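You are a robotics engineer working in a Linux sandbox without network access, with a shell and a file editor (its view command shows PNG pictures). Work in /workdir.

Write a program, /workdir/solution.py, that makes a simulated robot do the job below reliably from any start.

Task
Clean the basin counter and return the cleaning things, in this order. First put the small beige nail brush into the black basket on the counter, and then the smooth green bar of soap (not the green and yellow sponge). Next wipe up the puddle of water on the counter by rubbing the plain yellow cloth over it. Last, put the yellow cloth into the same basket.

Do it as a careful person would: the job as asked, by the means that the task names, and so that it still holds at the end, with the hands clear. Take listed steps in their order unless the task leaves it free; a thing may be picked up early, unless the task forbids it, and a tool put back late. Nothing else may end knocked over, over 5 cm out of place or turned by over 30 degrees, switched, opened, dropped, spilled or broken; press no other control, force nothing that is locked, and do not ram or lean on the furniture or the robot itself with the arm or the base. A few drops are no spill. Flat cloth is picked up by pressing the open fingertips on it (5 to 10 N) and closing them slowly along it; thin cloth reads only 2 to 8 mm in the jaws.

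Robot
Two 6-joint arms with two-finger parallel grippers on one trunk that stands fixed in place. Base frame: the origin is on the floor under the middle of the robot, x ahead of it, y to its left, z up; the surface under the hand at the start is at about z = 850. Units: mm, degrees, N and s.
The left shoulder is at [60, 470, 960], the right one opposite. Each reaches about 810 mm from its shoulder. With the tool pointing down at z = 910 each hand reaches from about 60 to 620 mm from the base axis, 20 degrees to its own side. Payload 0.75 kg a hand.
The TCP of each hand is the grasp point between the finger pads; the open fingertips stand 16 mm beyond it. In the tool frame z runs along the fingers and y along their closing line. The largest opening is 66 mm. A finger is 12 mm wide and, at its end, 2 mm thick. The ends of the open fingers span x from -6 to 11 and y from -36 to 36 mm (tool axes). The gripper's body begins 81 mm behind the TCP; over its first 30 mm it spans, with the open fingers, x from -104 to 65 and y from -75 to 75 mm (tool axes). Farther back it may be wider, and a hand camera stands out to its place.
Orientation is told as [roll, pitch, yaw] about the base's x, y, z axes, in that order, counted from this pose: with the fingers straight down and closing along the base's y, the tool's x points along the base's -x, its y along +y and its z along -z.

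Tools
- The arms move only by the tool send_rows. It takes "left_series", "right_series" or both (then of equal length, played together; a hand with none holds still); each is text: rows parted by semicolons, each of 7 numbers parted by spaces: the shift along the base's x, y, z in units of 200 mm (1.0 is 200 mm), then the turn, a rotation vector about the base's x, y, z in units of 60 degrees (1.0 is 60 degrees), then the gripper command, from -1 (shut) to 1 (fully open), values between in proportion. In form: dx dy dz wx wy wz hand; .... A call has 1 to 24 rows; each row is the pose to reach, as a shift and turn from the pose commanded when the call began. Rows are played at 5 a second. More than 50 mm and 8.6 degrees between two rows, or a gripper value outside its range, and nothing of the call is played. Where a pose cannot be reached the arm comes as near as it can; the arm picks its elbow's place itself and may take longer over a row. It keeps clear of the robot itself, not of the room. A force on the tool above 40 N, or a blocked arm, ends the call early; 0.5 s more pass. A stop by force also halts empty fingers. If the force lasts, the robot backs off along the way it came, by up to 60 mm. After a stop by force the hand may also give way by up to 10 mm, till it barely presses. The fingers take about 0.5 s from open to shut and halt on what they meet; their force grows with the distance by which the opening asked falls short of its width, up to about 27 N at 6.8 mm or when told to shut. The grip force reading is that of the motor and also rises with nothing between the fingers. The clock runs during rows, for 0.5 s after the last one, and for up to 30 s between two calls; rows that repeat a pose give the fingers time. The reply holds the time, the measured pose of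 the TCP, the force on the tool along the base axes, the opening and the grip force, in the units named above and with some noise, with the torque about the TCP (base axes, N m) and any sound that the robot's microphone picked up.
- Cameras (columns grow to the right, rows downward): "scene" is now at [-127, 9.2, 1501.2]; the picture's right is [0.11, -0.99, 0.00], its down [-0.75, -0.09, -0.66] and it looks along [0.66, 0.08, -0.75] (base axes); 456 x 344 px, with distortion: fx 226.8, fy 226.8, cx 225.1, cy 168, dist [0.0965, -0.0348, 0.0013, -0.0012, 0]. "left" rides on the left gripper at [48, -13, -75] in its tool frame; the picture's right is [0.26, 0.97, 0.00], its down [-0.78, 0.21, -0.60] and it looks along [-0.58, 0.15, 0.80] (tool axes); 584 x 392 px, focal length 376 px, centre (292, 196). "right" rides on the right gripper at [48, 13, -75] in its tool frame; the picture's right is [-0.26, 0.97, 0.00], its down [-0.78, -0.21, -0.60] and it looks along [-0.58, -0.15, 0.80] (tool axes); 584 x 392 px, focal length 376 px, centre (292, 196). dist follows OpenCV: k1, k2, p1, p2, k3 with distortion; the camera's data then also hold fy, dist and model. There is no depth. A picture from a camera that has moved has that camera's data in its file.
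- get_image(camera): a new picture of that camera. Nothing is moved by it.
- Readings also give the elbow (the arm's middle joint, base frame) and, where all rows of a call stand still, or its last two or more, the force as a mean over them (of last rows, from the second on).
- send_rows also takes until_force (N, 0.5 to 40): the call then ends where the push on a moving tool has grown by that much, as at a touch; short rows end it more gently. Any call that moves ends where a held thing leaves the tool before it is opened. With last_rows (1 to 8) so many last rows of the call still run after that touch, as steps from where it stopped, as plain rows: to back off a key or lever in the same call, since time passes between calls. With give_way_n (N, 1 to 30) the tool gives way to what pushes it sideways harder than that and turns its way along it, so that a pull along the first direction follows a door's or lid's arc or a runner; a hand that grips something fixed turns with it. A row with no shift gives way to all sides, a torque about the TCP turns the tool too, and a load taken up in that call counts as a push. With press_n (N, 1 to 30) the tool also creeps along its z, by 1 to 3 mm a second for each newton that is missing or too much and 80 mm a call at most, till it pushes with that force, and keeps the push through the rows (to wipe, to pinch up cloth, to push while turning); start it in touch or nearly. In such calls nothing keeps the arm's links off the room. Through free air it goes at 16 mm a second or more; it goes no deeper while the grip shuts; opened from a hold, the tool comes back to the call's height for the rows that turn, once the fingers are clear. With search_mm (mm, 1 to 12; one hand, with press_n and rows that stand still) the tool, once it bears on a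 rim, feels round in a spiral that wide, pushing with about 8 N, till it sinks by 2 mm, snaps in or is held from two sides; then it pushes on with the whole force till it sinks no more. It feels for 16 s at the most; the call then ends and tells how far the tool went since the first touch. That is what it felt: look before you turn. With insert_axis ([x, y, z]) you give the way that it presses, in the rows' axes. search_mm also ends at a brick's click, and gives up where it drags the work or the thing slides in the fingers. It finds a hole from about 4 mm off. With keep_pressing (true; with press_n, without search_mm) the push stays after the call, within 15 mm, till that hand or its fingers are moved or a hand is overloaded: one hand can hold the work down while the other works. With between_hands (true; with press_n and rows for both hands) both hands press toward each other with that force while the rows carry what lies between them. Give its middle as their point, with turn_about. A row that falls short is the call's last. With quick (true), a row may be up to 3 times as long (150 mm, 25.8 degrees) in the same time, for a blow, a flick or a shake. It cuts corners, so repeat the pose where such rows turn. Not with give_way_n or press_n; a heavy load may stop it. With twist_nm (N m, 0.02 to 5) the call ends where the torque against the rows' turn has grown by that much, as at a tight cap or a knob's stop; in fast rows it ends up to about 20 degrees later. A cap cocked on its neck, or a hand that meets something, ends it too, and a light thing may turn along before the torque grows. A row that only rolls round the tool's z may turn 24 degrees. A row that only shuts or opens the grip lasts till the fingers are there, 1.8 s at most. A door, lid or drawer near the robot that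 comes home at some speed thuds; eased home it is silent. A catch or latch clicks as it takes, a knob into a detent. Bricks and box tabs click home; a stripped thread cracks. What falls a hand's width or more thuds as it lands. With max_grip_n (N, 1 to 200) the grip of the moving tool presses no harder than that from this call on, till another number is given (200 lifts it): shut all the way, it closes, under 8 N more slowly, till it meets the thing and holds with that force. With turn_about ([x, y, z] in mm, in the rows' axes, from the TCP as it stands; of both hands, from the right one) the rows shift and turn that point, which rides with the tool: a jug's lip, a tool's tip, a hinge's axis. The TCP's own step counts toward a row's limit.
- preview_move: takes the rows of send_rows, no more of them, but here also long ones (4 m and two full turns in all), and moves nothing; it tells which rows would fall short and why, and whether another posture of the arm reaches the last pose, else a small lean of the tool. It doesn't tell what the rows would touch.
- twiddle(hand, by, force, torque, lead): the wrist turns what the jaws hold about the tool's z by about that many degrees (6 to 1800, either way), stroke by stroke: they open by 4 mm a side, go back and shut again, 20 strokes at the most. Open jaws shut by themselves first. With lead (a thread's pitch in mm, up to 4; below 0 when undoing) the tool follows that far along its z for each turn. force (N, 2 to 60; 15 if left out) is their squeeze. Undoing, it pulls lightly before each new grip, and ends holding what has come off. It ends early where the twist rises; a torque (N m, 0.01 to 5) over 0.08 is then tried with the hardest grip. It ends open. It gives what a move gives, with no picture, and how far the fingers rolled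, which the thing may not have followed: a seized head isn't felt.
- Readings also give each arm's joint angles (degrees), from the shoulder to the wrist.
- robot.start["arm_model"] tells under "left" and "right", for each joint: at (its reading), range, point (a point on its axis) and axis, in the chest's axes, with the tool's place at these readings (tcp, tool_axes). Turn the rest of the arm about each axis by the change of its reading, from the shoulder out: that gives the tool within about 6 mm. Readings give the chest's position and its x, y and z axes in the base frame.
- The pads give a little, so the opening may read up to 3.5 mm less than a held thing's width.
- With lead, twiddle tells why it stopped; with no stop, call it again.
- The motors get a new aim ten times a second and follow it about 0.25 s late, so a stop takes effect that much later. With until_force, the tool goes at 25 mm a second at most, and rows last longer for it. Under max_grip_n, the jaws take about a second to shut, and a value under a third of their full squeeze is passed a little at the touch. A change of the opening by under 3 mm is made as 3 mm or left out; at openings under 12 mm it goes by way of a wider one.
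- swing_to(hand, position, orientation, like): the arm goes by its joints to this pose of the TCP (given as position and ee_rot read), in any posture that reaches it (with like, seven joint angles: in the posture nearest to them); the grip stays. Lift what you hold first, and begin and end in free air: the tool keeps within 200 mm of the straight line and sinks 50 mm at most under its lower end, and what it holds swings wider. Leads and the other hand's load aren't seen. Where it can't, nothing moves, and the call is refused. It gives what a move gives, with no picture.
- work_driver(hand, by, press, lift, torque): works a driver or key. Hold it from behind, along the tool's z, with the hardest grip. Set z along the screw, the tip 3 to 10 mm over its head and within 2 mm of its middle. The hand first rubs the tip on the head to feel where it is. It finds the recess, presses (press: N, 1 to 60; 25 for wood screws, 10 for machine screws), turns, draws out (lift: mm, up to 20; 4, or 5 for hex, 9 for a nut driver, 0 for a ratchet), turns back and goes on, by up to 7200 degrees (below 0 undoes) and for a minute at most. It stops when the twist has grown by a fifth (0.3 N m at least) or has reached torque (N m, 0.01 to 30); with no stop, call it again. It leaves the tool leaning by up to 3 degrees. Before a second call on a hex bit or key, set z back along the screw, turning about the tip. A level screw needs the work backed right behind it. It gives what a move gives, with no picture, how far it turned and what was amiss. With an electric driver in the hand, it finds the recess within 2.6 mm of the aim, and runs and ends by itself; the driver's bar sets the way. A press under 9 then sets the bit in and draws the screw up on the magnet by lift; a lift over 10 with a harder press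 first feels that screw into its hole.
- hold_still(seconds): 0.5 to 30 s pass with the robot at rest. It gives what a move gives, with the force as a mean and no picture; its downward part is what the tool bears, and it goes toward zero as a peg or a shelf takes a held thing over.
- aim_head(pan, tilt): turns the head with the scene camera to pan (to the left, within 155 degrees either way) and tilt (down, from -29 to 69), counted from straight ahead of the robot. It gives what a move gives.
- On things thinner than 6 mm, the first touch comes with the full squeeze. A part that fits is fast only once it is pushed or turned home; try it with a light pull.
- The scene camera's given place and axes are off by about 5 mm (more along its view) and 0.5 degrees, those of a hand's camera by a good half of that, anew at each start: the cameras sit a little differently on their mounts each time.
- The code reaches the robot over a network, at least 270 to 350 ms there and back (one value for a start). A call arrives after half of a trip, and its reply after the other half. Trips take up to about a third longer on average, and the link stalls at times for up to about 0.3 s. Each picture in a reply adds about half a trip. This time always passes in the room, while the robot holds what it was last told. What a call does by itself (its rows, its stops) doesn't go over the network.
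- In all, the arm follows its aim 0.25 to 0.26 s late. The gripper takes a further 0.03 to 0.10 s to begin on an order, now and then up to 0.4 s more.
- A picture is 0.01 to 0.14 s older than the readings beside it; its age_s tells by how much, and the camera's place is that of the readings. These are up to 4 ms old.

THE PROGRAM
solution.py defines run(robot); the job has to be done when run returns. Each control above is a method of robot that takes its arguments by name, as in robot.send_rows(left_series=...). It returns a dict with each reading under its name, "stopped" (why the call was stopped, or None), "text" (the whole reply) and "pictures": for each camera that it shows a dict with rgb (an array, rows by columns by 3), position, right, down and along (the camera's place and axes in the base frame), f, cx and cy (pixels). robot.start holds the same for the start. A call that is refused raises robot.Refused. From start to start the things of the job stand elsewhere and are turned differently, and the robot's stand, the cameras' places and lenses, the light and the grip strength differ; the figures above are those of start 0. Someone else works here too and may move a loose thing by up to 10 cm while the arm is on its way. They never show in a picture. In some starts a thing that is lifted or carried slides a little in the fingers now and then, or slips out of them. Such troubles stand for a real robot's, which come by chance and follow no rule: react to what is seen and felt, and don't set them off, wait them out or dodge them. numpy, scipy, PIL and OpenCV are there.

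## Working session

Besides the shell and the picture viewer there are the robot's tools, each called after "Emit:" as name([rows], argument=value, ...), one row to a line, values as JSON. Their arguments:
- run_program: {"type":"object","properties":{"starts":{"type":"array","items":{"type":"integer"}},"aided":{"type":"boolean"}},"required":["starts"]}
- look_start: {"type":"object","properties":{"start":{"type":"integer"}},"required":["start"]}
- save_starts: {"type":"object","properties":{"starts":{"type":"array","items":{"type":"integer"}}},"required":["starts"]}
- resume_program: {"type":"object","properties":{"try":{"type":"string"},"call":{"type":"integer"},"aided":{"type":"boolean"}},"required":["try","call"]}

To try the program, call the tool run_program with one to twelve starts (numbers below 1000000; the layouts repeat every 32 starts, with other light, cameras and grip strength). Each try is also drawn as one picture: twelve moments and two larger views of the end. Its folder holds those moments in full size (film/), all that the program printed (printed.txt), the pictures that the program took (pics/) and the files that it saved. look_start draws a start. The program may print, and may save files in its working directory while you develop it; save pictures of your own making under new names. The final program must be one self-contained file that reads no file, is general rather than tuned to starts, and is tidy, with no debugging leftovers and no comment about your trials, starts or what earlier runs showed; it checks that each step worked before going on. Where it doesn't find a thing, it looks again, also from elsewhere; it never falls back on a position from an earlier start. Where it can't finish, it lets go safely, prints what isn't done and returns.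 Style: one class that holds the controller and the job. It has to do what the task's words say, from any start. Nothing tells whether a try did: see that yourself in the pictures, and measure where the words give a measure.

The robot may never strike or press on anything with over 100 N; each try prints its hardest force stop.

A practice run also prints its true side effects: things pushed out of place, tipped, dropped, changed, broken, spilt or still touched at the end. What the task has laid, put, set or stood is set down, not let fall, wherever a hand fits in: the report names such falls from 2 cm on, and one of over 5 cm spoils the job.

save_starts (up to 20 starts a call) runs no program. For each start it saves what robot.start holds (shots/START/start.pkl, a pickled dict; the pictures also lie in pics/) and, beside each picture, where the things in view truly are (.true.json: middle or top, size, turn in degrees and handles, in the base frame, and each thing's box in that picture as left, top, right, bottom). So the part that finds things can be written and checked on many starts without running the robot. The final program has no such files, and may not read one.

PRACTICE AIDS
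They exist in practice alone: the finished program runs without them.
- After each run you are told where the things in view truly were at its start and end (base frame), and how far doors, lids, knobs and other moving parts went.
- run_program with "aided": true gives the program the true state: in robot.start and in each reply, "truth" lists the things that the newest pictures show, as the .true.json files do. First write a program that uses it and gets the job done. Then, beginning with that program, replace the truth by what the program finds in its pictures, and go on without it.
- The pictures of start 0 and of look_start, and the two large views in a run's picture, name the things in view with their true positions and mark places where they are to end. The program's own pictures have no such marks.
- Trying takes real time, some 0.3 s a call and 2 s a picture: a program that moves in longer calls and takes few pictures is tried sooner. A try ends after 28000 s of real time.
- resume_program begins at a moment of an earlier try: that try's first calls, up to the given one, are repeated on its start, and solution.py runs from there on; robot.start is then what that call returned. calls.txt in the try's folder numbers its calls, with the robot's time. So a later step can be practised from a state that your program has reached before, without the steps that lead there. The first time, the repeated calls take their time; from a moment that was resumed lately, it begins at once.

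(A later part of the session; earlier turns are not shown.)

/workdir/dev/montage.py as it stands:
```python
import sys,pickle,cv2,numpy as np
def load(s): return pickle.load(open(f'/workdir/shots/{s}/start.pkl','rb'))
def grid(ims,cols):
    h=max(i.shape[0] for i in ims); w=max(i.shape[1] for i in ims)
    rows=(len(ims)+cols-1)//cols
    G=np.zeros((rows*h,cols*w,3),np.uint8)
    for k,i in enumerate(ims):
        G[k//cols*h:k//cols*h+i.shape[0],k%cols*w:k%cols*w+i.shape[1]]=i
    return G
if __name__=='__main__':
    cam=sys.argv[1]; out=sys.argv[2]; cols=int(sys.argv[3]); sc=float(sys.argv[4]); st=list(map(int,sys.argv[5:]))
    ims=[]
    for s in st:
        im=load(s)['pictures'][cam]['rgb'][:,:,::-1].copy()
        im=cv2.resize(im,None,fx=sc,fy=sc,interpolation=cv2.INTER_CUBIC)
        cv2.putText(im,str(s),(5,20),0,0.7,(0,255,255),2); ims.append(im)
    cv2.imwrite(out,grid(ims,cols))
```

```bash
cd /workdir && cat src/85_plan.py src/88_act.py
```

```text
    # ------------------------------------------------------------------ planning

    def basket_points(self):
        """Points all over the basket's wall, rim and handles."""
        handles = [(side * x, y, 142) for side in (-1, 1) for x in (178, 192) for y in range(-60, 61, 20)]
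        return self.placed(np.r_[self.rings(self.BASKET_WALL, 64), handles], self.basket)

    @staticmethod
    def gaps(tcps, frames, points, boxes):
        """For each pose of the hand, how near any of the points comes to boxes that ride with the tool."""
        nearest = np.full(len(tcps), 200.0)
        if len(points):
            seen = ((points - tcps[:, None]) @ frames).astype(np.float32)
            for low, high in np.float32(boxes):
                outside = np.maximum(np.maximum(low - seen, seen - high), 0)
                nearest = np.minimum(nearest, np.sqrt((outside ** 2).sum(axis=2).min(axis=1)))
        return nearest

    @staticmethod
    def backed_off(tcp, axes, height):
        """The point at this height from which the hand comes in along its fingers."""
        return tcp + axes[..., 2] * (height - tcp[..., 2:]) / axes[..., 2, 2:]

    def choose(self, tcps, frames, costs, hover):
        """The index of the cheapest pose that clears the basket and can be reached from the height `hover`."""
        wrists = self.backed_off(tcps, frames, hover) - self.WRIST_TO_TCP * frames[:, :, 2]
        reach = np.linalg.norm([wrists, tcps - self.WRIST_TO_TCP * frames[:, :, 2]] - self.shoulder, axis=2).max(axis=0)
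        costs = costs + 0.02 * np.maximum(reach - self.WRIST_REACH + 25, 0) ** 2
        left = np.flatnonzero(reach < self.WRIST_REACH)
        room = self.gaps(tcps[left], frames[left], self.basket_points(), self.HAND)
        left, room = left[room > 5], room[room > 5]
        for i in left[np.argsort(costs[left] + 0.15 * np.maximum(22 - room, 0) ** 2)][:150]:
            if all(self.posture(tcp, frames[i]) is not None for tcp in (tcps[i], self.backed_off(tcps[i], frames[i], hover))):
                self.note("chosen", tcps[i].round(1), Rotation.from_matrix(frames[i] @ self.DOWN).as_euler("xyz", degrees=True).round(), "room", room[left == i].round(), "reach", reach[i].round(), "cost", costs[i].round(1))
                return i
        raise RuntimeError("the hand has no room or reach there")

    def twist_cost(self, headings, point):
        """A mild dislike of headings that wind the wrist far round."""
        return 8 * (np.abs((headings - self.bearing(point) + 180) % 360 - 180) / 100) ** 4

    def plan_grasp(self, kind, place, cloth):
        """A grasp across the brush or the soap, with the fingertips off the points of the cloth if that can be."""
        half_turn, skew, pitch, roll, shift = np.transpose(list(product(
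            (0, 180), (-8, 0, 8), range(-20, 41, 5), range(-30, 31, 5), (-14, -7, 0, 7, 14))))
        headings = place[3] + half_turn + skew
        frames = self.attitude(headings, pitch, roll)
        middles = self.placed(np.c_[shift, 0 * shift, np.full(len(shift), self.GRIP_HEIGHT[kind])], place)
        tips = (frames @ np.transpose(self.FINGERTIPS))[:, 2].min(axis=1)
        depth = np.maximum((place[2] + 3.5 - tips - middles[:, 2]) / -frames[:, 2, 2], 0)
        tcps = middles - depth[:, None] * frames[:, :, 2]
        free = self.gaps(tcps, frames, cloth, self.PADS)
        costs = (0.04 * roll ** 2 + 0.01 * pitch ** 2 + 0.1 * skew ** 2 + 0.03 * shift ** 2
                 + self.twist_cost(headings, place) + 3 * np.maximum(6 - free, 0))
        i = self.choose(tcps, frames, costs, self.CARRY)
        body = self.rings(self.SHAPES[kind] + [self.SHAPES[kind][-1][:3] + (0,)] * (kind == "brush"), 24)
        along = shift[i] * (1 if half_turn[i] == 0 else -1)
        held = (body - [along, 0, self.GRIP_HEIGHT[kind]]) @ self.attitude(0, pitch[i]) + [0, 0, depth[i]]
        return SimpleNamespace(tcp=tcps[i], axes=frames[i], pitch=pitch[i], held=held, on_cloth=free[i] < 1)

    def plan_placing(self, kind, grasp):
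        """A pose that sets what the hand holds on the basket's floor, as level as may be and away from what lies there."""
        x, y, quarter, pitch, roll = np.transpose(list(product(
            range(-90, 91, 10), range(-48, 49, 12), (0, 90, 180, 270), (-10, 0, 10, 20, 30), (-10, 0, 10))))
        headings = self.basket[3] + quarter
        frames = self.attitude(headings, pitch, roll)
        lowest = (frames @ np.r_[grasp.held, self.FINGERTIPS].T)[:, 2].min(axis=1)
        tcps = self.placed(np.c_[x, y, self.BASKET_FLOOR - lowest], self.basket)
        costs = 0.03 * roll ** 2 + 0.02 * (pitch - grasp.pitch) ** 2 + self.twist_cost(headings, self.basket)
        if kind == "cloth":
            costs += 0.01 * (x ** 2 + y ** 2)
        else:
            load = [(grasp.held.min(axis=0), grasp.held.max(axis=0)), self.HAND[0]]
            free = self.gaps(tcps, frames, self.occupied, load)
            wall = self.gaps(tcps, frames, self.placed(self.rings(self.BASKET_WALL[:1]), self.basket), load)
            costs += (-0.15 * np.minimum(free, 100) + 0.1 * np.maximum(15 - free, 0) ** 2 + 4 * (quarter % 180 == 0)
                      + 0.2 * np.maximum(15 - wall, 0) ** 2)
        i = self.choose(tcps, frames, costs, self.hover_height(kind))
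        return tcps[i], frames[i]

    def hover_height(self, kind):
        """The height of the TCP at which this thing clears the basket's rim."""
        return self.CARRY + self.CLOTH_HANG * (kind == "cloth")

    def vantage(self, target, heading, distance, pitch=0.0, roll=0.0, hand="left"):
        """A pose in reach, and high enough for the basket, from which a hand's camera looks at a point."""
        for lean, nearer in product((0, 5, 10, -5, 15, 20, -10, 25, 30, -15), (1.0, 0.9)):
            axes = self.attitude(heading, pitch + lean, roll)
            tcp = target - axes @ (self.CAMERA_AT[hand] + nearer * distance * self.SIGHT[hand])
            tcp[2] = max(tcp[2], self.CARRY)
            if self.posture(tcp, axes, hand) is not None:
                return tcp, axes
        raise RuntimeError(f"the {hand} hand cannot look at {np.round(target)}")

    # ------------------------------------------------------------------ looking for things

    def look_at(self, target, distance=330.0, heading=None, pitch=-5.0, roll=0.0):
        """Bring the left hand's camera over a point and take a picture."""
        heading = self.bearing(target) if heading is None else heading
        self.go(*self.vantage(np.r_[target[:2], self.TOP], heading, distance, pitch, roll))
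        return self.look("left")

    def survey(self):
        """Look over the counter from many postures, and calibrate the left arm on these pictures."""
        self.state = self.robot.aim_head(pan=35, tilt=48)
        views = []
        for sideways, nearer in ((0, 0), (-90, 20), (-180, 20)):
            views += [self.look_at((x, y + sideways), distance - nearer, *lean) for x, y, distance, *lean in self.SURVEY]
            if self.calibrate(views[-2 * len(self.SURVEY):]):
                return
        raise RuntimeError("the arm could not calibrate itself on the counter")

    def candidates(self, rough_places):
        """Points worth a close look: those that the head camera suggests, then others all over the counter."""
        for aside in (None, *self.LOOKOUTS):
            if aside:
                self.go(aside, self.attitude(self.bearing(aside), 10))
            yield from rough_places(self.look("scene"))[:2]
        yield from map(np.array, self.SEARCH)

    def find(self, kind):
        """Find the brush, the soap or the cloth, and return a picture of the left hand that shows it well."""
        for point in self.candidates(lambda view: [middle for middle, _ in self.sightings(view, kind)]):
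            for _ in range(3):
                view = self.look_at(point)
                seen = self.sightings(view, kind)
                if not seen:
                    break
                point, aimed = seen[0][0], point
                if np.linalg.norm(point[:2] - aimed[:2]) < 40:
                    return view
        raise RuntimeError(f"the {kind} is nowhere to be seen")

    def find_basket(self):
        """Find the basket, and keep a picture of the head camera by which to notice if it is moved."""
        self.go(self.LOOKOUTS[0], self.attitude(self.bearing(self.LOOKOUTS[0]), 10))
        self.basket_picture = self.look("scene")
        for point in self.candidates(lambda view: self.guess_basket(view)[:1]):
            if self.inspect_basket(point):
                return
        raise RuntimeError("the basket is nowhere to be seen")

    def inspect_basket(self, guess):
        """Measure the basket from above and note what covers its floor; return the picture, or None without a basket."""
        for _ in range(3):
            self.go(*self.vantage(np.r_[guess[:2], self.TOP + 50], self.bearing(guess), 420))
            view = self.look("left")
            place = self.measure_basket(view)
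            if place is None:
                return None
            guess, aimed = place, guess
            if np.linalg.norm(place[:2] - aimed[:2]) < 70:
                break
        self.basket = place
        floor = self.placed(np.array(list(product(range(-126, 127, 9), range(-90, 91, 9), [18]))), place)
        covered = cv2.blur((view.free & ~self.coloured(view, "basket")).astype(np.float32), (7, 7))
        spots = self.pixels(view, floor).astype(np.float32)[None]
        self.occupied = floor[cv2.remap(covered, spots, None, cv2.INTER_LINEAR)[0] > 0.6]
        return view

    def basket_moved(self):
        """Whether the head camera shows the basket's black in another place than when it was found."""
        views = self.basket_picture, self.look("scene")
        body = self.rings(self.SHAPES["basket"])
        near = cv2.fillConvexPoly(np.zeros(views[0].free.shape, np.uint8),
                                  self.silhouette(views[0], body, self.basket).astype(np.int32), 1)
        things = np.any([self.coloured(view, kind) for view in views for kind in self.AREAS], axis=0)
        unclear = self.morph(things | ~views[0].free | ~views[1].free, cv2.MORPH_DILATE, 7)
        compared = self.morph(near, cv2.MORPH_DILATE, 25) & ~unclear
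        changed = self.morph(compared & (np.abs(views[0].light - views[1].light) > 0.6)
                             & (self.coloured(views[0], "basket") != self.coloured(views[1], "basket")), cv2.MORPH_OPEN, 3)
        self.note("basket change", changed.sum(), compared.sum(), near.sum())
        return changed.sum() > 0.05 * near.sum()

    def find_puddle(self):
        """The counter's points under the puddle, as the left hand's camera measures them."""
        def rough_places(view):
            puddle = self.puddle(view)
            return [] if puddle is None else [puddle.mean(axis=0)]
        for point in self.candidates(rough_places):
            for _ in range(3):
                puddle = self.puddle(self.look_at(point, 300))
                if puddle is None:
                    break
                point, aimed = puddle.mean(axis=0), point
                if np.linalg.norm(point[:2] - aimed[:2]) < 30:
                    return puddle
        raise RuntimeError("the puddle is nowhere to be seen")

    # ------------------------------------------------------------------ picking and placing

    def holding(self, kind):
        low, high = self.WIDTHS[kind]
        return self.jaws["left"] < 0 and low < self.width() < high

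    def cloth_points(self, view):
        """Points of the cloth that a view shows, taken at a height at which they would be in the fingers' way."""
        spots = np.argwhere(self.coloured(view, "cloth")[::6, ::6])[:, ::-1] * 6
        return self.on_plane(view, spots, self.TOP + 15)

    def pick(self, kind):
        """Pick up the brush or the soap and lift it; return the grasp."""
        view = self.find(kind)
        for _ in range(4):
            place = self.measure(view, kind)
            if place is None:
                raise RuntimeError(f"the {kind} is not where it was seen")
            grasp = self.plan_grasp(kind, place, self.cloth_points(view))
            self.come_in(grasp.tcp - 50 * grasp.axes[:, 2], grasp.axes, self.CARRY)
            view = self.look("left")
            now = self.measure(view, kind)
            if now is not None and np.linalg.norm(now[:2] - place[:2]) < 8 and abs((now[3] - place[3] + 90) % 180 - 90) < 6:
                break
            self.back_out(self.CARRY)
            view = self.find(kind) if now is None else self.look_at(now)
        else:
            raise RuntimeError(f"the {kind} does not keep its place")
        tcp = grasp.tcp + np.r_[now[:2] - place[:2], 0]
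        if self.ease(tcp, grasp.axes) > 8:
            raise RuntimeError(f"the fingers met something beside the {kind}")
        self.picked_at = tcp, grasp.axes
        self.set_jaws(0, rows=5)
        if not self.holding(kind):
            raise RuntimeError(f"the fingers missed the {kind}")
        self.back_out(self.CARRY)
        return grasp

    def pinch_cloth(self):
        """Press the open fingertips on the middle of the cloth, pinch it and lift it."""
        view = self.find("cloth")
        for _ in range(4):
            middle, mask = self.sightings(view, "cloth")[0]
            spots = np.argwhere(mask[::4, ::4]) * 4
            points = self.on_plane(view, spots[:, ::-1], self.TOP + 10)
            room = cv2.distanceTransform(self.morph(mask, cv2.MORPH_CLOSE, 15).astype(np.uint8), cv2.DIST_L2, 3)[tuple(spots.T)]
            spot = points[np.argmax(np.minimum(room, 36) - 0.4 * np.linalg.norm(points - points.mean(axis=0), axis=1))]
            headings, pitch = np.transpose(list(product(range(-180, 180, 15), (0, 5, 10, 20))))
            frames = self.attitude(headings, pitch)
            tcps = np.tile(np.r_[spot[:2], self.TOP + 20 + self.BASKET_FLOOR * self.in_basket(spot)], (len(frames), 1))
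            off = sum(np.linalg.norm(points[:, :2] - (tcps + side * frames[:, :, 1])[:, None, :2], axis=2).min(axis=1)
                      for side in (-45, -33, 33, 45))
            i = self.choose(tcps, frames, 0.05 * pitch ** 2 + off + 3 * self.twist_cost(headings, spot), self.CARRY)
            self.come_in(tcps[i] - 70 * frames[i, :, 2], frames[i], self.CARRY)
            close = self.look("left")
            column, row = self.pixels(close, spot).round().astype(int)
            self.note("cloth under", self.coloured(close, "cloth")[max(row - 50, 0):row + 60, column - 70:column + 70].mean())
            if self.coloured(close, "cloth")[max(row - 50, 0):row + 60, column - 70:column + 70].mean() > 0.6:
                break
            self.back_out(self.CARRY)
            view = self.find("cloth")
        else:
            raise RuntimeError("the cloth does not keep its place")
        self.ease(tcps[i], frames[i])
        self.picked_at = tcps[i] + [0, 0, 15], frames[i]
        closing = np.r_[np.ones(6), np.linspace(1, -1, 14), -np.ones(4)]
        self.jaws["left"] = -1.0
        self.play([[0] * 6 + [value] for value in closing], press_n=6)
        self.back_out(self.CARRY)
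        if not self.cloth_in_hand():
            raise RuntimeError("the fingers missed the cloth")

    def cloth_in_hand(self):
        """Whether the jaws hold something and the left camera sees yellow round their tips."""
        view = self.look("left")
        column, row = self.pixels(view, self.pose()[0] + [0, 0, -30]).round().astype(int)
        share = self.coloured(view, "cloth")[:max(row, 0) + 40, column - 100:column + 100].mean()
        self.note("cloth in hand", self.width(), share, column, row)
        return self.holding("cloth") and share > 0.1

    def set_in_basket(self, kind, grasp):
        """Carry what the hand holds over the basket, lower it till it rests on the floor, and let go."""
        tcp, axes = self.plan_placing(kind, grasp)
        hover = self.hover_height(kind)
        self.rise(hover)
        self.go(self.backed_off(tcp, axes, hover), axes, step=25, within=5.0)
        if not self.holding(kind):
            raise RuntimeError(f"the {kind} slipped out")
        if self.basket_moved():
            self.basket = None
            raise RuntimeError("the basket was moved")
        self.go(tcp - 65 * axes[:, 2], axes, step=15)
        if self.ease(tcp, axes) > 45:
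            raise RuntimeError(f"the {kind} met something on its way down")
        self.set_jaws(self.OPENING, rows=5)
        self.back_out(self.CARRY)

    def let_go(self):
        """Set what the hand holds back where it was picked up, open the hand and lift it clear."""
        if self.jaws["left"] < 0 and self.width() > self.WIDTHS["cloth"][0]:
            tcp, axes = self.picked_at
            if np.linalg.norm(self.pose()[0] - tcp) > 30:
                self.back_out(self.CARRY)
                self.come_in(tcp, axes, self.CARRY)
        self.set_jaws(self.OPENING)
        self.back_out(self.CARRY)
```

```bash
cd /workdir && cat src/89_wipe.py src/90_job.py dev/hooks.py dev/full.py dev/mv.sh dev/show.py dev/offline.py
```

```text
    # ------------------------------------------------------------------ wiping

    def glance(self, pose):
        """A picture of the right hand's camera from this pose, after which that hand makes room again."""
        self.go(*pose, hand="right")
        view = self.look("right")
        self.go(pose[0] + [0, -200, 40], pose[1], hand="right")
        return view

    def set_watch(self, puddle):
        """Choose where the right hand's camera watches the puddle from, and note how far off it maps it."""
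        middle = puddle.mean(axis=0)
        self.go(self.LOOKOUTS[1], self.attitude(0, 10))
        for heading, distance in ((80, 400), (65, 380), (95, 430)):
            pose = self.vantage(middle, heading, distance, 15, hand="right")
            seen = self.puddle(self.glance(pose))
            if seen is not None and np.linalg.norm(seen.mean(axis=0) - middle) < 90:
                self.watch = SimpleNamespace(pose=pose, middle=middle, offset=seen.mean(axis=0) - middle)
                return
        raise RuntimeError("the right hand's camera does not see the puddle")

    def water_left(self):
        """The wet points round where the puddle was."""
        wet, shown = self.water(self.glance(self.watch.pose))
        points = self.map_points(np.stack(np.indices(wet.shape)[::-1], -1)) - self.watch.offset
        distance = np.linalg.norm(points - self.watch.middle, axis=2)
        self.note("water", (wet & (distance < 130)).sum(), shown[distance < 60].mean().round(2))
        if shown[distance < 60].mean() < 0.8:
            raise RuntimeError("the wiped place is hidden from the right hand's camera")
        return points[wet & (distance < 130)]

    def rub(self, wet):
        """Press the cloth on the counter and rub it to and fro over these points, along the counter's edge."""
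        low, high = wet.min(axis=0), wet.max(axis=0)
        lanes = np.linspace(low[0], high[0], 2 * int((high[0] - low[0]) / 30 + 1) + 1)
        ends = high[1] + 25, low[1] - 25
        axes = self.attitude(0)
        self.come_in(np.array([lanes[0], ends[0], self.TOP + 22]), axes, self.CARRY)
        self.play([[0] * 6] * 8, press_n=self.WIPE_FORCE)
        for i, x in enumerate(np.r_[lanes, lanes[-1]]):
            self.go([x, ends[(i + 1) % 2], self.pose()[0][2]], axes, step=12, press_n=self.WIPE_FORCE)
            self.note("rub", self.pose()[0].round(1))
            if not self.holding("cloth"):
                raise RuntimeError("the cloth slipped out")
        self.back_out(self.CARRY)

    def wipe(self):
        """Rub the cloth over the puddle till no water is seen any more."""
        if self.watch is None:
            self.wet = self.find_puddle()
            self.set_watch(self.wet)
        self.pinch_cloth()
        for _ in range(5):
            self.rub(self.wet)
            self.go(self.backed_off(*self.picked_at, self.CARRY), self.attitude(0))
            wet = self.water_left()
            if len(wet) < 30:
                return
            self.wet = wet
        raise RuntimeError("water is still left")

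    # ------------------------------------------------------------------ the job

    def put_away(self, kind):
        """Put the brush or the soap into the basket, and see that it lies there."""
        if self.basket is None:
            self.find_basket()
        self.set_in_basket(kind, self.pick(kind))
        view = self.inspect_basket(self.basket)
        if view is None or not any(self.in_basket(middle, 20) for middle, _ in self.sightings(view, kind)):
            raise RuntimeError(f"the {kind} is not seen in the basket")

    def attempt(self, step, *arguments):
        """Do a step; after a mishap let go safely and begin it anew, a few times at most."""
        for tries_left in reversed(range(self.TRIES)):
            try:
                return step(*arguments)
            except (RuntimeError, self.robot.Refused) as mishap:
                print(f"Mishap: {mishap}.")
                self.note("MISHAP", mishap)
                self.let_go()
                if not tries_left:
                    raise

    def put_cloth_away(self):
        """Put the cloth into the basket, and see that all of it lies there."""
        if self.basket is None:
            self.find_basket()
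        if not self.holding("cloth"):
            self.pinch_cloth()
        self.set_in_basket("cloth", SimpleNamespace(pitch=0.0, held=np.array([(0.0, 0.0, 55.0)])))
        view = self.inspect_basket(self.basket)
        if view is None or not any(self.in_basket(middle, 20) for middle, _ in self.sightings(view, "cloth")):
            raise RuntimeError("the cloth is not seen in the basket")

    def run(self):
        """Do the steps in their order, and stop at one that cannot be done."""
        steps = [("look over the counter", self.survey),
                 ("put the nail brush into the basket", self.put_away, "brush"),
                 ("put the soap into the basket", self.put_away, "soap"),
                 ("wipe up the puddle", self.wipe),
                 ("put the cloth into the basket", self.put_cloth_away)]
        try:
            while steps:
                self.attempt(*steps[0][1:])
                steps.pop(0)
            print("All done.")
        except (RuntimeError, self.robot.Refused):
            print("Not done: " + "; ".join(step[0] for step in steps) + ".")


import pickle as _pickle
class _Spy:
    def __init__(s, robot):
        s._r = robot; s.start = robot.start; s.Refused = robot.Refused; s.log = [('start', robot.start)]; s.out = open('moves.txt', 'w'); s.notes = []
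    def __getattr__(s, name):
        def call(**kw):
            import sys
            f = sys._getframe(1); names = []
            while f and len(names) < 7:
                names.append(f.f_code.co_name); f = f.f_back
            tag = '<'.join([n for n in names if n not in ('play', 'move', 'look', 'run', '<module>', '<listcomp>', '<lambda>')][:2])
            l = getattr(s._r, name)(**kw); l['kw'] = kw; s.log.append((tag, l)); h = 'right' if 'right_series' in kw else 'left'
            if 'left_position' in l:
                print(len(s.log) - 1, tag, h[0], l['clock'], l[h + '_position'], l[h + '_ee_rot'], 'F', l[h + '_wrist_force'], 'w', l[h + '_gripper_width'], l[h + '_finger_force'], 'q3', l[h + '_joint angles'][3], {k: v for k, v in kw.items() if 'series' not in k} or '', (l['stopped'] or '')[:90],
                      [x for x in l['text'].split('\n') if not x.startswith(('left_', 'right_', 'chest', 'head', 'clock')) and 'allow a turn' not in x] or '', file=s.out, flush=True)
            return l
        return call
def _note(self, *a):
    print('   #', len(self.robot.log) - 1, *a, file=self.robot.out, flush=True)
CounterCleaner.note = _note
def _spy(robot, job):
    spy = _Spy(robot); c = CounterCleaner(spy)
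    try: job(c)
    finally: _pickle.dump(spy.log, open('log.pkl', 'wb')); _pickle.dump({k: v for k, v in vars(c).items() if k in ('errors', 'finger_shifts', 'counter_hue', 'basket')}, open('state.pkl', 'wb'))
def run(robot): _spy(robot,lambda c: c.run())
# usage: mv.sh run from to
awk -v a=${2:-0} -v b=${3:-9999} '{n=($1=="#")?$2:$1} n>=a && n<=b' /workdir/runs/$1/moves.txt | sed 's/left_//g; s/np.float64//g; s/ q3 [0-9.]*//; s/^ *//; s/  */ /g' | cut -c1-${4:-170}
import pickle,sys,cv2,numpy as np
sys.path.insert(0,'/workdir/dev')
from montage import grid
run=sys.argv[1]; cols=int(sys.argv[2]); sc=float(sys.argv[3]); sel=sys.argv[4:]
L=pickle.load(open(run+'/log.pkl','rb')); ims=[]
for i,(t,r) in enumerate(L):
    for c,p in r.get('pictures',{}).items():
        if i==0 or (sel and c not in sel and str(i) not in sel and not any('-' in x and int(x.split('-')[0])<=i<=int(x.split('-')[1]) for x in sel)): continue
        im=p['rgb'][:,:,::-1].copy()
        if c=='scene': im=cv2.resize(im,(520,392),interpolation=cv2.INTER_CUBIC)
        im=(255*(im/255.)**.75).astype(np.uint8)
        im=cv2.resize(im,None,fx=sc,fy=sc,interpolation=cv2.INTER_AREA if sc<1 else cv2.INTER_CUBIC)
        cv2.putText(im,f'{i} {t}',(3,14),0,.45,(0,255,255),1); ims.append(im)
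cv2.imwrite('/workdir/dev/m1.png',grid(ims,cols))
import pickle,sys,glob,importlib.util,numpy as np,cv2,os
from types import SimpleNamespace as NS
sys.path.insert(0,'/workdir/dev')
from montage import grid
src=''.join(open(f).read() for f in sorted(glob.glob('/workdir/src/*.py')))
M={}; exec(compile(src,'src','exec'),M); CC=M['CounterCleaner']
CC.note=lambda s,*a: print('   #',*a) if getattr(s,'verbose',0) else None
class Fake:
    class Refused(Exception): pass
    def get_image(s,camera): return s.next
class Run:
    def __init__(s,d):
        s.d=d; s.L=pickle.load(open(d+'/log.pkl','rb')); f=Fake(); f.start=s.L[0][1]; s.f=f; s.c=CC(f)
        st=pickle.load(open(d+'/state.pkl','rb'))
        for k in ('errors','finger_shifts','counter_hue'): setattr(s.c,k,st[k])
        s.st=st
        s.n=int(d.split('start')[-1])
        s.T=truth(s.n)
    def view(s,i):
        j=i
        while 'left_position' not in s.L[j][1]: j-=1
        s.c.state=s.L[j][1]; s.f.next=s.L[i][1]
        return s.c.look(list(s.L[i][1]['pictures'])[0])
    def pics(s,cam=None): return [i for i,(t,r) in enumerate(s.L) if i and r.get('pictures') and (cam is None or cam in r['pictures'])]
def truth(n):
    import json
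    T={}
    for f in glob.glob(f'/workdir/shots/{n%32}/pics/*.true.json'):
        j=json.load(open(f)); j=j if isinstance(j,list) else j.get('things',j)
        for t in j:
            if 'centre' in t: T[t['name']]=t
    return T
def bgr(v,g=.75): return (255*(v.rgb[:,:,::-1].clip(0,255)/255.)**g).astype(np.uint8).copy()
def runs(*pats): return [Run(d) for p in pats for d in sorted(glob.glob('/workdir/runs/'+p),key=lambda d:int(d.split('start')[-1]))]
```

Emit:
run_program(starts=[1,2,3,4,5,6,7,9], aided=true)

```text
start 1: the program ran to its end; ended at 332 s after 151 calls; force stops 0; side effects: none; picture: runs/015_start1/film.png
truly, at the start (base frame, mm): nail brush middle [335.0, 462.0, 867.0], turned 151.0 degrees; cleaning basket top [418.0, 663.0, 854.0], turned 177.0 degrees; bar of soap middle [584.0, 293.0, 865.0], turned -134.0 degrees; yellow duster middle [367.0, 318.0, 865.0], its own corners [[311.0, 311.0, 851.0], [378.0, 320.0, 851.0], [495.0, 297.0, 852.0], [342.0, 418.0, 852.0]], 42% lying open; cleaning basket middle [418.0, 663.0, 923.0], turned 177.0 degrees; sponge middle [530.0, 420.0, 866.0]
truly, at the end (base frame, mm): nail brush middle [352.0, 665.0, 871.0], turned -177.0 degrees; cleaning basket top [418.0, 663.0, 854.0], turned 177.0 degrees; bar of soap middle [437.0, 714.0, 869.0], turned -96.0 degrees; yellow duster middle [418.0, 662.0, 885.0], its own corners [[400.0, 625.0, 855.0], [441.0, 676.0, 882.0], [417.0, 659.0, 855.0], [331.0, 680.0, 890.0]], 23% lying open; cleaning basket middle [418.0, 663.0, 923.0], turned 177.0 degrees; checked cloth middle [551.0, 643.0, 871.0], its own corners [[476.0, 550.0, 867.0], [501.0, 755.0, 855.0], [536.0, 735.0, 859.0], [500.0, 540.0, 904.0]], 44% lying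 open; sponge middle [530.0, 420.0, 866.0]
truly, parts that move: glass spray trigger turns from 0 (shut) to 20 (open) degrees: -0 at the start, -0 to -0 on the way, -0 at the end; top left drawer slides from 0 (shut) to 420 (open) mm: 0 at the start, 0 to 0 on the way, 0 at the end; fan switch turns from 8 (shut) to -8 (open) degrees: 8 at the start, 8 to 8 on the way, 8 at the end; mirror light switch turns from 8 (shut) to -8 (open) degrees: -8 at the start, -8 to -8 on the way, -8 at the end; room light switch turns from 8 (shut) to -8 (open) degrees: -8 at the start, -8 to -8 on the way, -8 at the end; basin tap turns from 0 (shut) to 90 (open) degrees: 0 at the start, 0 to 0 on the way, 0 at the end; left cupboard door turns from 0 (shut) to 100 (open) degrees: 0 at the start, 0 to 0 on the way, 0 at the end
All done.

start 2: the program ran to its end; ended at 548 s after 246 calls; force stops 0; side effects: none; picture: runs/015_start2/film.png
truly, at the start (base frame, mm): nail brush middle [397.0, 395.0, 867.0], turned -96.0 degrees; cleaning basket top [396.0, 630.0, 854.0], turned -168.0 degrees; bar of soap middle [526.0, 235.0, 865.0], turned -90.0 degrees; yellow duster middle [367.0, 267.0, 865.0], its own corners [[311.0, 262.0, 851.0], [378.0, 271.0, 851.0], [495.0, 247.0, 852.0], [341.0, 362.0, 851.0]], 41% lying open; cleaning basket middle [396.0, 630.0, 923.0], turned -168.0 degrees; sponge middle [530.0, 370.0, 866.0]
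truly, at the end (base frame, mm): nail brush middle [397.0, 395.0, 867.0], turned -96.0 degrees; cleaning basket top [396.0, 630.0, 854.0], turned -168.0 degrees; bar of soap middle [526.0, 235.0, 865.0], turned -90.0 degrees; yellow duster middle [367.0, 267.0, 865.0], its own corners [[311.0, 262.0, 851.0], [378.0, 271.0, 851.0], [495.0, 247.0, 852.0], [341.0, 362.0, 851.0]], 41% lying open; cleaning basket middle [396.0, 630.0, 923.0], turned -168.0 degrees; sponge middle [530.0, 370.0, 866.0]; checked cloth middle [530.0, 646.0, 871.0], its own corners [[482.0, 536.0, 867.0], [451.0, 741.0, 855.0], [490.0, 730.0, 859.0], [508.0, 533.0, 905.0]], 44% lying open
truly, parts that move: glass spray trigger turns from 0 (shut) to 20 (open) degrees: -0 at the start, -0 to -0 on the way, -0 at the end; top left drawer slides from 0 (shut) to 420 (open) mm: 0 at the start, 0 to 0 on the way, 0 at the end
Mishap: the brush does not keep its place.
Mishap: the brush does not keep its place.
Mishap: the brush does not keep its place.
Mishap: the brush does not keep its place.
Mishap: the brush does not keep its place.
Not done: put the nail brush into the basket; put the soap into the basket; wipe up the puddle; put the cloth into the basket.

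start 3: the program ran to its end; ended at 334 s after 154 calls; force stops 0; side effects: none; picture: runs/015_start3/film.png
truly, at the start (base frame, mm): nail brush middle [277.0, 393.0, 867.0], turned 67.0 degrees; bar of soap middle [620.0, 258.0, 865.0], turned 105.0 degrees; yellow duster middle [417.0, 268.0, 865.0], its own corners [[361.0, 261.0, 851.0], [428.0, 270.0, 851.0], [545.0, 247.0, 852.0], [392.0, 368.0, 852.0]], 42% lying open; cleaning basket middle [498.0, 652.0, 923.0], turned 169.0 degrees; sponge middle [580.0, 370.0, 866.0]
truly, at the end (base frame, mm): nail brush middle [449.0, 651.0, 871.0], turned 77.0 degrees; cleaning basket top [498.0, 652.0, 854.0], turned 169.0 degrees; bar of soap middle [530.0, 643.0, 869.0], turned -111.0 degrees; yellow duster middle [483.0, 648.0, 895.0], its own corners [[417.0, 612.0, 855.0], [426.0, 688.0, 878.0], [523.0, 620.0, 888.0], [491.0, 708.0, 855.0]], 24% lying open; cleaning basket middle [498.0, 652.0, 923.0], turned 169.0 degrees; checked cloth middle [627.0, 613.0, 871.0], its own corners [[539.0, 532.0, 867.0], [593.0, 732.0, 855.0], [624.0, 706.0, 858.0], [562.0, 518.0, 905.0]], 44% lying open; sponge middle [580.0, 370.0, 866.0]
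truly, parts that move: top left drawer slides from 0 (shut) to 420 (open) mm: 0 at the start, 0 to 0 on the way, 0 at the end; fan switch turns from 8 (shut) to -8 (open) degrees: 8 at the start, 8 to 8 on the way, 8 at the end; mirror light switch turns from 8 (shut) to -8 (open) degrees: -8 at the start, -8 to -8 on the way, -8 at the end; room light switch turns from 8 (shut) to -8 (open) degrees: -8 at the start, -8 to -8 on the way, -8 at the end; washer water valve turns from 0 (shut) to 90 (open) degrees: -0 at the start, -0 to -0 on the way, -0 at the end; left cupboard door turns from 0 (shut) to 100 (open) degrees: 0 at the start, 0 to 0 on the way, 0 at the end
All done.

start 4: the program ran to its end; ended at 341 s after 159 calls; force stops 0; side effects: none; picture: runs/015_start4/film.png
truly, at the start (base frame, mm): nail brush middle [348.0, 441.0, 867.0], turned 139.0 degrees; bar of soap middle [661.0, 302.0, 865.0], turned -59.0 degrees; yellow duster middle [467.0, 318.0, 865.0], its own corners [[411.0, 311.0, 851.0], [478.0, 320.0, 851.0], [595.0, 297.0, 852.0], [442.0, 418.0, 852.0]], 42% lying open; cleaning basket middle [485.0, 740.0, 923.0], turned -160.0 degrees
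truly, at the end (base frame, mm): nail brush middle [426.0, 693.0, 871.0], turned -176.0 degrees; bar of soap middle [506.0, 776.0, 869.0], turned 104.0 degrees; yellow duster middle [462.0, 709.0, 890.0], its own corners [[393.0, 680.0, 892.0], [475.0, 713.0, 881.0], [517.0, 706.0, 855.0], [478.0, 759.0, 870.0]], 24% lying open; cleaning basket middle [485.0, 740.0, 923.0], turned -160.0 degrees; checked cloth middle [616.0, 773.0, 871.0], its own corners [[582.0, 658.0, 867.0], [525.0, 857.0, 855.0], [565.0, 849.0, 858.0], [609.0, 659.0, 904.0]], 44% lying open
truly, parts that move: top left drawer slides from 0 (shut) to 420 (open) mm: 0 at the start, 0 to 0 on the way, 0 at the end; fan switch turns from 8 (shut) to -8 (open) degrees: 8 at the start, 8 to 8 on the way, 8 at the end; mirror light switch turns from 8 (shut) to -8 (open) degrees: -8 at the start, -8 to -8 on the way, -8 at the end; room light switch turns from 8 (shut) to -8 (open) degrees: -8 at the start, -8 to -8 on the way, -8 at the end; left cupboard door turns from 0 (shut) to 100 (open) degrees: 0 at the start, 0 to 0 on the way, 0 at the end
All done.

start 5: the program ran to its end; ended at 526 s after 238 calls; force stops 0; side effects: none; picture: runs/015_start5/film.png
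truly, at the start (base frame, mm): nail brush middle [369.0, 449.0, 867.0], turned 102.0 degrees; bar of soap middle [701.0, 291.0, 865.0], turned -43.0 degrees; yellow duster middle [467.0, 318.0, 865.0], its own corners [[411.0, 311.0, 851.0], [478.0, 320.0, 851.0], [595.0, 297.0, 852.0], [442.0, 418.0, 852.0]], 42% lying open; cleaning basket middle [470.0, 763.0, 923.0], turned 177.0 degrees
truly, at the end (base frame, mm): nail brush middle [417.0, 739.0, 871.0], turned -94.0 degrees; cleaning basket top [470.0, 763.0, 854.0], turned 177.0 degrees; bar of soap middle [488.0, 731.0, 869.0], turned -8.0 degrees; yellow duster middle [451.0, 769.0, 886.0], its own corners [[391.0, 734.0, 855.0], [464.0, 771.0, 873.0], [491.0, 764.0, 864.0], [472.0, 806.0, 855.0]], 20% lying open; cleaning basket middle [470.0, 763.0, 923.0], turned 177.0 degrees; checked cloth middle [603.0, 743.0, 871.0], its own corners [[528.0, 650.0, 868.0], [552.0, 855.0, 855.0], [588.0, 835.0, 858.0], [553.0, 640.0, 904.0]], 44% lying open
truly, parts that move: top left drawer slides from 0 (shut) to 420 (open) mm: 0 at the start, 0 to 0 on the way, 0 at the end; fan switch turns from 8 (shut) to -8 (open) degrees: 8 at the start, 8 to 8 on the way, 8 at the end; mirror light switch turns from 8 (shut) to -8 (open) degrees: -8 at the start, -8 to -8 on the way, -8 at the end; room light switch turns from 8 (shut) to -8 (open) degrees: -8 at the start, -8 to -8 on the way, -8 at the end; basin tap turns from 0 (shut) to 90 (open) degrees: 0 at the start, 0 to 0 on the way, 0 at the end; left cupboard door turns from 0 (shut) to 100 (open) degrees: 0 at the start, 0 to 0 on the way, 0 at the end
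Mishap: the basket was moved.
Mishap: the basket was moved.
All done.

start 6: the program ran to its end; ended at 323 s after 152 calls; force stops 0; side effects: none; picture: runs/015_start6/film.png
truly, at the start (base frame, mm): nail brush middle [308.0, 444.0, 867.0], turned -119.0 degrees; cleaning basket top [416.0, 690.0, 854.0], turned -167.0 degrees; bar of soap middle [545.0, 275.0, 865.0], turned -167.0 degrees; yellow duster middle [367.0, 268.0, 865.0], its own corners [[311.0, 261.0, 851.0], [378.0, 270.0, 851.0], [495.0, 247.0, 852.0], [342.0, 368.0, 852.0]], 42% lying open; cleaning basket middle [416.0, 690.0, 923.0], turned -167.0 degrees; sponge middle [530.0, 370.0, 866.0]
truly, at the end (base frame, mm): nail brush middle [364.0, 701.0, 871.0], turned -79.0 degrees; cleaning basket top [416.0, 690.0, 854.0], turned -167.0 degrees; bar of soap middle [434.0, 653.0, 869.0], turned -80.0 degrees; yellow duster middle [413.0, 711.0, 878.0], its own corners [[389.0, 670.0, 882.0], [455.0, 691.0, 860.0], [382.0, 721.0, 855.0], [335.0, 730.0, 889.0]], 16% lying open; cleaning basket middle [416.0, 690.0, 923.0], turned -167.0 degrees; checked cloth middle [550.0, 707.0, 871.0], its own corners [[502.0, 597.0, 867.0], [470.0, 802.0, 855.0], [511.0, 787.0, 859.0], [529.0, 594.0, 904.0]], 44% lying open; sponge middle [530.0, 370.0, 866.0]
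truly, parts that move: top left drawer slides from 0 (shut) to 420 (open) mm: 0 at the start, 0 to 0 on the way, 0 at the end; glass spray trigger turns from 0 (shut) to 20 (open) degrees: -0 at the start, -0 to -0 on the way, -0 at the end; fan switch turns from 8 (shut) to -8 (open) degrees: 8 at the start, 8 to 8 on the way, 8 at the end; mirror light switch turns from 8 (shut) to -8 (open) degrees: -8 at the start, -8 to -8 on the way, -8 at the end; room light switch turns from 8 (shut) to -8 (open) degrees: -8 at the start, -8 to -8 on the way, -8 at the end; left cupboard door turns from 0 (shut) to 100 (open) degrees: 0 at the start, 0 to 0 on the way, 0 at the end
All done.

start 7: the program ran to its end; ended at 383 s after 171 calls; force stops 0; side effects: none; picture: runs/015_start7/film.png
truly, at the start (base frame, mm): nail brush middle [345.0, 453.0, 867.0], turned -154.0 degrees; cleaning basket top [376.0, 717.0, 854.0], turned 77.0 degrees; bar of soap middle [662.0, 310.0, 865.0], turned 39.0 degrees; yellow duster middle [417.0, 318.0, 865.0], its own corners [[361.0, 311.0, 851.0], [428.0, 320.0, 851.0], [545.0, 297.0, 852.0], [392.0, 418.0, 852.0]], 42% lying open; cleaning basket middle [376.0, 717.0, 923.0], turned 77.0 degrees; checked cloth middle [334.0, 589.0, 871.0], its own corners [[254.0, 679.0, 870.0], [453.0, 620.0, 855.0], [426.0, 589.0, 857.0], [241.0, 656.0, 905.0]], 44% lying open; sponge middle [580.0, 420.0, 866.0]
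truly, at the end (base frame, mm): nail brush middle [385.0, 763.0, 871.0], turned 167.0 degrees; cleaning basket top [376.0, 717.0, 854.0], turned 77.0 degrees; bar of soap middle [403.0, 691.0, 869.0], turned -9.0 degrees; yellow duster middle [364.0, 699.0, 887.0], its own corners [[378.0, 641.0, 855.0], [364.0, 715.0, 870.0], [366.0, 752.0, 889.0], [344.0, 654.0, 855.0]], 18% lying open; cleaning basket middle [376.0, 717.0, 923.0], turned 77.0 degrees; checked cloth middle [334.0, 589.0, 871.0], its own corners [[254.0, 679.0, 870.0], [453.0, 620.0, 855.0], [426.0, 589.0, 857.0], [241.0, 656.0, 905.0]], 44% lying open
truly, parts that move: top left drawer slides from 0 (shut) to 420 (open) mm: 0 at the start, 0 to 0 on the way, 0 at the end; fan switch turns from 8 (shut) to -8 (open) degrees: 8 at the start, 8 to 8 on the way, 8 at the end; mirror light switch turns from 8 (shut) to -8 (open) degrees: -8 at the start, -8 to -8 on the way, -8 at the end; room light switch turns from 8 (shut) to -8 (open) degrees: -8 at the start, -8 to -8 on the way, -8 at the end; basin tap turns from 0 (shut) to 90 (open) degrees: 0 at the start, 0 to 0 on the way, 0 at the end; left cupboard door turns from 0 (shut) to 100 (open) degrees: 0 at the start, 0 to 0 on the way, 0 at the end
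All done.

start 9: the program ran to its end; ended at 375 s after 173 calls; force stops 0; side effects: none; picture: runs/015_start9/film.png
truly, at the start (base frame, mm): nail brush middle [485.0, 398.0, 867.0], turned 147.0 degrees; bar of soap middle [606.0, 237.0, 865.0], turned -180.0 degrees; yellow duster middle [466.0, 268.0, 865.0], its own corners [[411.0, 262.0, 851.0], [479.0, 271.0, 851.0], [569.0, 257.0, 891.0], [436.0, 371.0, 851.0]], 42% lying open; cleaning basket middle [480.0, 618.0, 923.0], turned -7.0 degrees
truly, at the end (base frame, mm): nail brush middle [529.0, 598.0, 871.0], turned -98.0 degrees; cleaning basket top [480.0, 618.0, 854.0], turned -7.0 degrees; bar of soap middle [459.0, 620.0, 869.0], turned -98.0 degrees; yellow duster middle [471.0, 638.0, 881.0], its own corners [[475.0, 589.0, 855.0], [482.0, 649.0, 881.0], [451.0, 657.0, 884.0], [410.0, 657.0, 855.0]], 20% lying open; cleaning basket middle [480.0, 618.0, 923.0], turned -7.0 degrees; checked cloth middle [349.0, 648.0, 871.0], its own corners [[430.0, 735.0, 867.0], [391.0, 532.0, 855.0], [357.0, 554.0, 859.0], [406.0, 746.0, 904.0]], 44% lying open
truly, parts that move: top left drawer slides from 0 (shut) to 420 (open) mm: 0 at the start, 0 to 0 on the way, 0 at the end; left cupboard door turns from 0 (shut) to 100 (open) degrees: 0 at the start, 0 to 0 on the way, 0 at the end
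Mishap: the fingers met something beside the brush.
All done.
```

```bash
cd /workdir && grep '#' runs/015_start2/moves.txt | sed 's/^ *//' | cut -c1-150 | head -30; echo; grep -E 'basket change|MISHAP' runs/015_start*/moves.txt | cut -c10-100
```

```text
# 21 calibration 468 0.21 [0.02, 0.46, -0.66, -0.55, 1.71, 2.24, 0.0, -0.02, 0.02, 0.1, 0.07, -0.0, 0.83, 3.03, 1.05, -0.1, -0.11, -0.21, -0.9] [0.5 2
# 26 basket [(529, np.float64(0.9), [392.5, 629.0, 850.0, 11.9]), (529, np.float64(0.9), [392.5, 629.0, 850.0, 11.9]), (141, np.float64(0.45), [398.7,
# 29 measure brush [394.  395.8 850.   83.9] 1.0 247
# 29 chosen [394.  395.8 873. ] [  0.   0. -96.] room [25.] reach 448.0 cost 3.9
# 32 ease [  0.4   0.3 -19. ] lag 0.0
# 33 ease [-0.1 -1.1 -8.8] lag 0.8
# 34 ease [-1.1  0.2  0.4] lag 0.5
# 35 measure brush [396.4 413.5 850.   85.6] 0.99 320
# 39 measure brush [394.1 395.8 850.   83.9] 0.98 246
# 39 chosen [394.1 395.8 873. ] [  0.   0. -96.] room [25.] reach 449.0 cost 3.9
# 42 ease [  0.2  -0.2 -17.9] lag 0.0
# 43 ease [-0.1 -0.  -8.6] lag 1.6
# 44 ease [-0.3 -0.1  0.8] lag 0.8
# 45 measure brush [396.3 413.4 850.   85.8] 0.96 323
# 49 measure brush [394.  395.8 850.   83.8] 0.94 250
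# 49 chosen [394.  395.8 873. ] [  0.   0. -96.] room [25.] reach 448.0 cost 3.9
# 52 ease [  0.3   0.3 -19. ] lag 1.6
# 53 ease [-0.9 -0.3 -8.4] lag 2.0
# 54 ease [0.3 0.4 0. ] lag 2.0
# 55 measure brush [396.5 413.6 850.   85.6] 0.99 324
# 59 measure brush [394.1 395.7 850.   83.9] 1.0 238
# 59 chosen [394.1 395.7 873. ] [  0.   0. -96.] room [25.] reach 449.0 cost 3.9
# 62 ease [  0.    0.4 -19.1] lag 0.3
# 63 ease [-0.4 -0.6 -7.9] lag 0.0
# 64 ease [ 0.  -0.  -0.4] lag 0.5
# 65 measure brush [396.4 413.7 850.   85.6] 0.99 322
# 69 MISHAP the brush does not keep its place
# 73 measure brush [394.3 395.7 850.   83.7] 0.98 245
# 73 chosen [394.3 395.7 873. ] [  0.   0. -96.] room [25.] reach 449.0 cost 3.9
# 76 ease [  0.3  -0.1 -18.7] lag 0.0

start1/moves.txt:   # 45 basket change 0 2267 3872
start1/moves.txt:   # 78 basket change 0 2147 3884
start1/moves.txt:   # 139 basket change 0 2053 3874
start2/moves.txt:   # 69 MISHAP the brush does not keep its place
start2/moves.txt:   # 113 MISHAP the brush does not keep its place
start2/moves.txt:   # 157 MISHAP the brush does not keep its place
start2/moves.txt:   # 201 MISHAP the brush does not keep its place
start2/moves.txt:   # 245 MISHAP the brush does not keep its place
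start3/moves.txt:   # 45 basket change 0 2271 3640
start3/moves.txt:   # 78 basket change 0 2211 3638
start3/moves.txt:   # 142 basket change 0 2149 3642
start4/moves.txt:   # 48 basket change 0 939 2274
start4/moves.txt:   # 82 basket change 46 1008 2282
start4/moves.txt:   # 146 basket change 0 934 2281
start5/moves.txt:   # 51 basket change 33 1007 2945
start5/moves.txt:   # 87 basket change 201 1286 2955
start5/moves.txt:   # 87 MISHAP the basket was moved
start5/moves.txt:   # 124 basket change 211 1366 2946
start5/moves.txt:   # 124 MISHAP the basket was moved
start5/moves.txt:   # 160 basket change 0 1054 2953
start5/moves.txt:   # 226 basket change 0 1004 2938
start6/moves.txt:   # 45 basket change 0 2051 4206
start6/moves.txt:   # 77 basket change 14 1981 4175
start6/moves.txt:   # 140 basket change 90 1874 4176
start7/moves.txt:   # 52 basket change 0 1435 2982
start7/moves.txt:   # 97 basket change 0 1383 2974
start7/moves.txt:   # 158 basket change 8 1447 2971
start9/moves.txt:   # 37 MISHAP the fingers met something beside the brush
start9/moves.txt:   # 59 basket change 0 2997 4392
start9/moves.txt:   # 91 basket change 0 3001 4383
start9/moves.txt:   # 161 basket change 0 2749 4366
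```

```bash
cd /workdir && python dev/show.py runs/015_start2 2 1.0 29 35 && cp dev/m1.png dev/m2.png && python dev/show.py runs/015_start5 3 1.0 23 87 124 160 51 226; sh dev/mv.sh 015_start9 24 40 200
```

```text
25 go<inspect_basket l 41.7 [354.0, 537.3, 1191.8] [1.1, -1.4, 16.8] F [-10.0, -3.2, -13.5] w 66.0 0.0 
# 26 basket [(513, (0.94), [477.7, 613.7, 850.0, -7.2]), (155, (0.44), [506.4, 656.1, 850.0, 93.8]), (186, (0.41), [465.8, 626.9, 850.0, 138.5]), (164, (0.38), [503.6, 601.6, 850.0, 31.5])]
28 go<look_at l 46.1 [400.5, 392.8, 1073.0] [0.9, 3.4, -12.1] F [2.4, 0.3, 7.6] w 66.0 0.1 
# 29 measure brush [483.7 394.1 850. -33. ] 1.0 242
# 29 chosen [477.9 397.9 873.3] [ 5. 10. -41.] room [19.] reach 548.0 cost 10.2
30 go<come_in l 49.9 [494.6, 367.2, 1042.3] [5.2, 10.8, -45.2] F [-21.8, 7.7, -10.3] w 66.0 0.1 
31 go<come_in l 52.5 [487.1, 384.8, 937.6] [4.9, 11.4, -45.9] F [19.5, -6.1, 2.1] w 66.0 0.0 
32 go<ease l 54.3 [486.4, 391.7, 926.4] [5.8, 9.9, -45.1] F [20.2, -5.5, -0.5] w 66.0 0.0 
# 32 ease [ 0.1 1. -4.9] lag 0.0
33 go<ease l 56.0 [484.8, 392.8, 922.1] [5.8, 9.8, -45.0] F [16.4, -4.7, -0.3] w 66.0 0.0 
# 33 ease [ 1.2 0.4 -0.4] lag 0.4
# 34 measure brush [482.9 394.2 850. 147.4] 1.0 534
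35 go<ease l 58.4 [483.4, 393.9, 914.6] [6.0, 9.6, -45.4] F [14.3, -4.3, 1.3] w 66.0 0.0 
# 35 ease [ 1. 0.1 -42.7] lag 3.3
36 go<ease l 60.3 [483.6, 393.9, 910.3] [6.3, 9.1, -45.5] F [7.7, -3.1, 4.1] w 66.0 0.1 
# 36 ease [ 0.2 -0.1 -38.5] lag 10.0
37 go<ease l 62.2 [483.9, 396.3, 904.4] [6.2, 9.6, -45.1] F [3.7, -1.7, 7.2] w 66.0 0.1 
# 37 ease [ 0.4 1.4 -32.3] lag 14.8
# 37 MISHAP the fingers met something beside the brush
38 set_jaws<let_go l 64.1 [483.5, 396.4, 903.6] [6.1, 9.7, -45.1] F [1.1, -0.3, 6.3] w 66.0 0.1 
39 go<back_out l 67.2 [494.4, 371.6, 1039.9] [5.9, 11.0, -44.5] F [-16.1, 5.6, -9.7] w 66.0 0.1 
```

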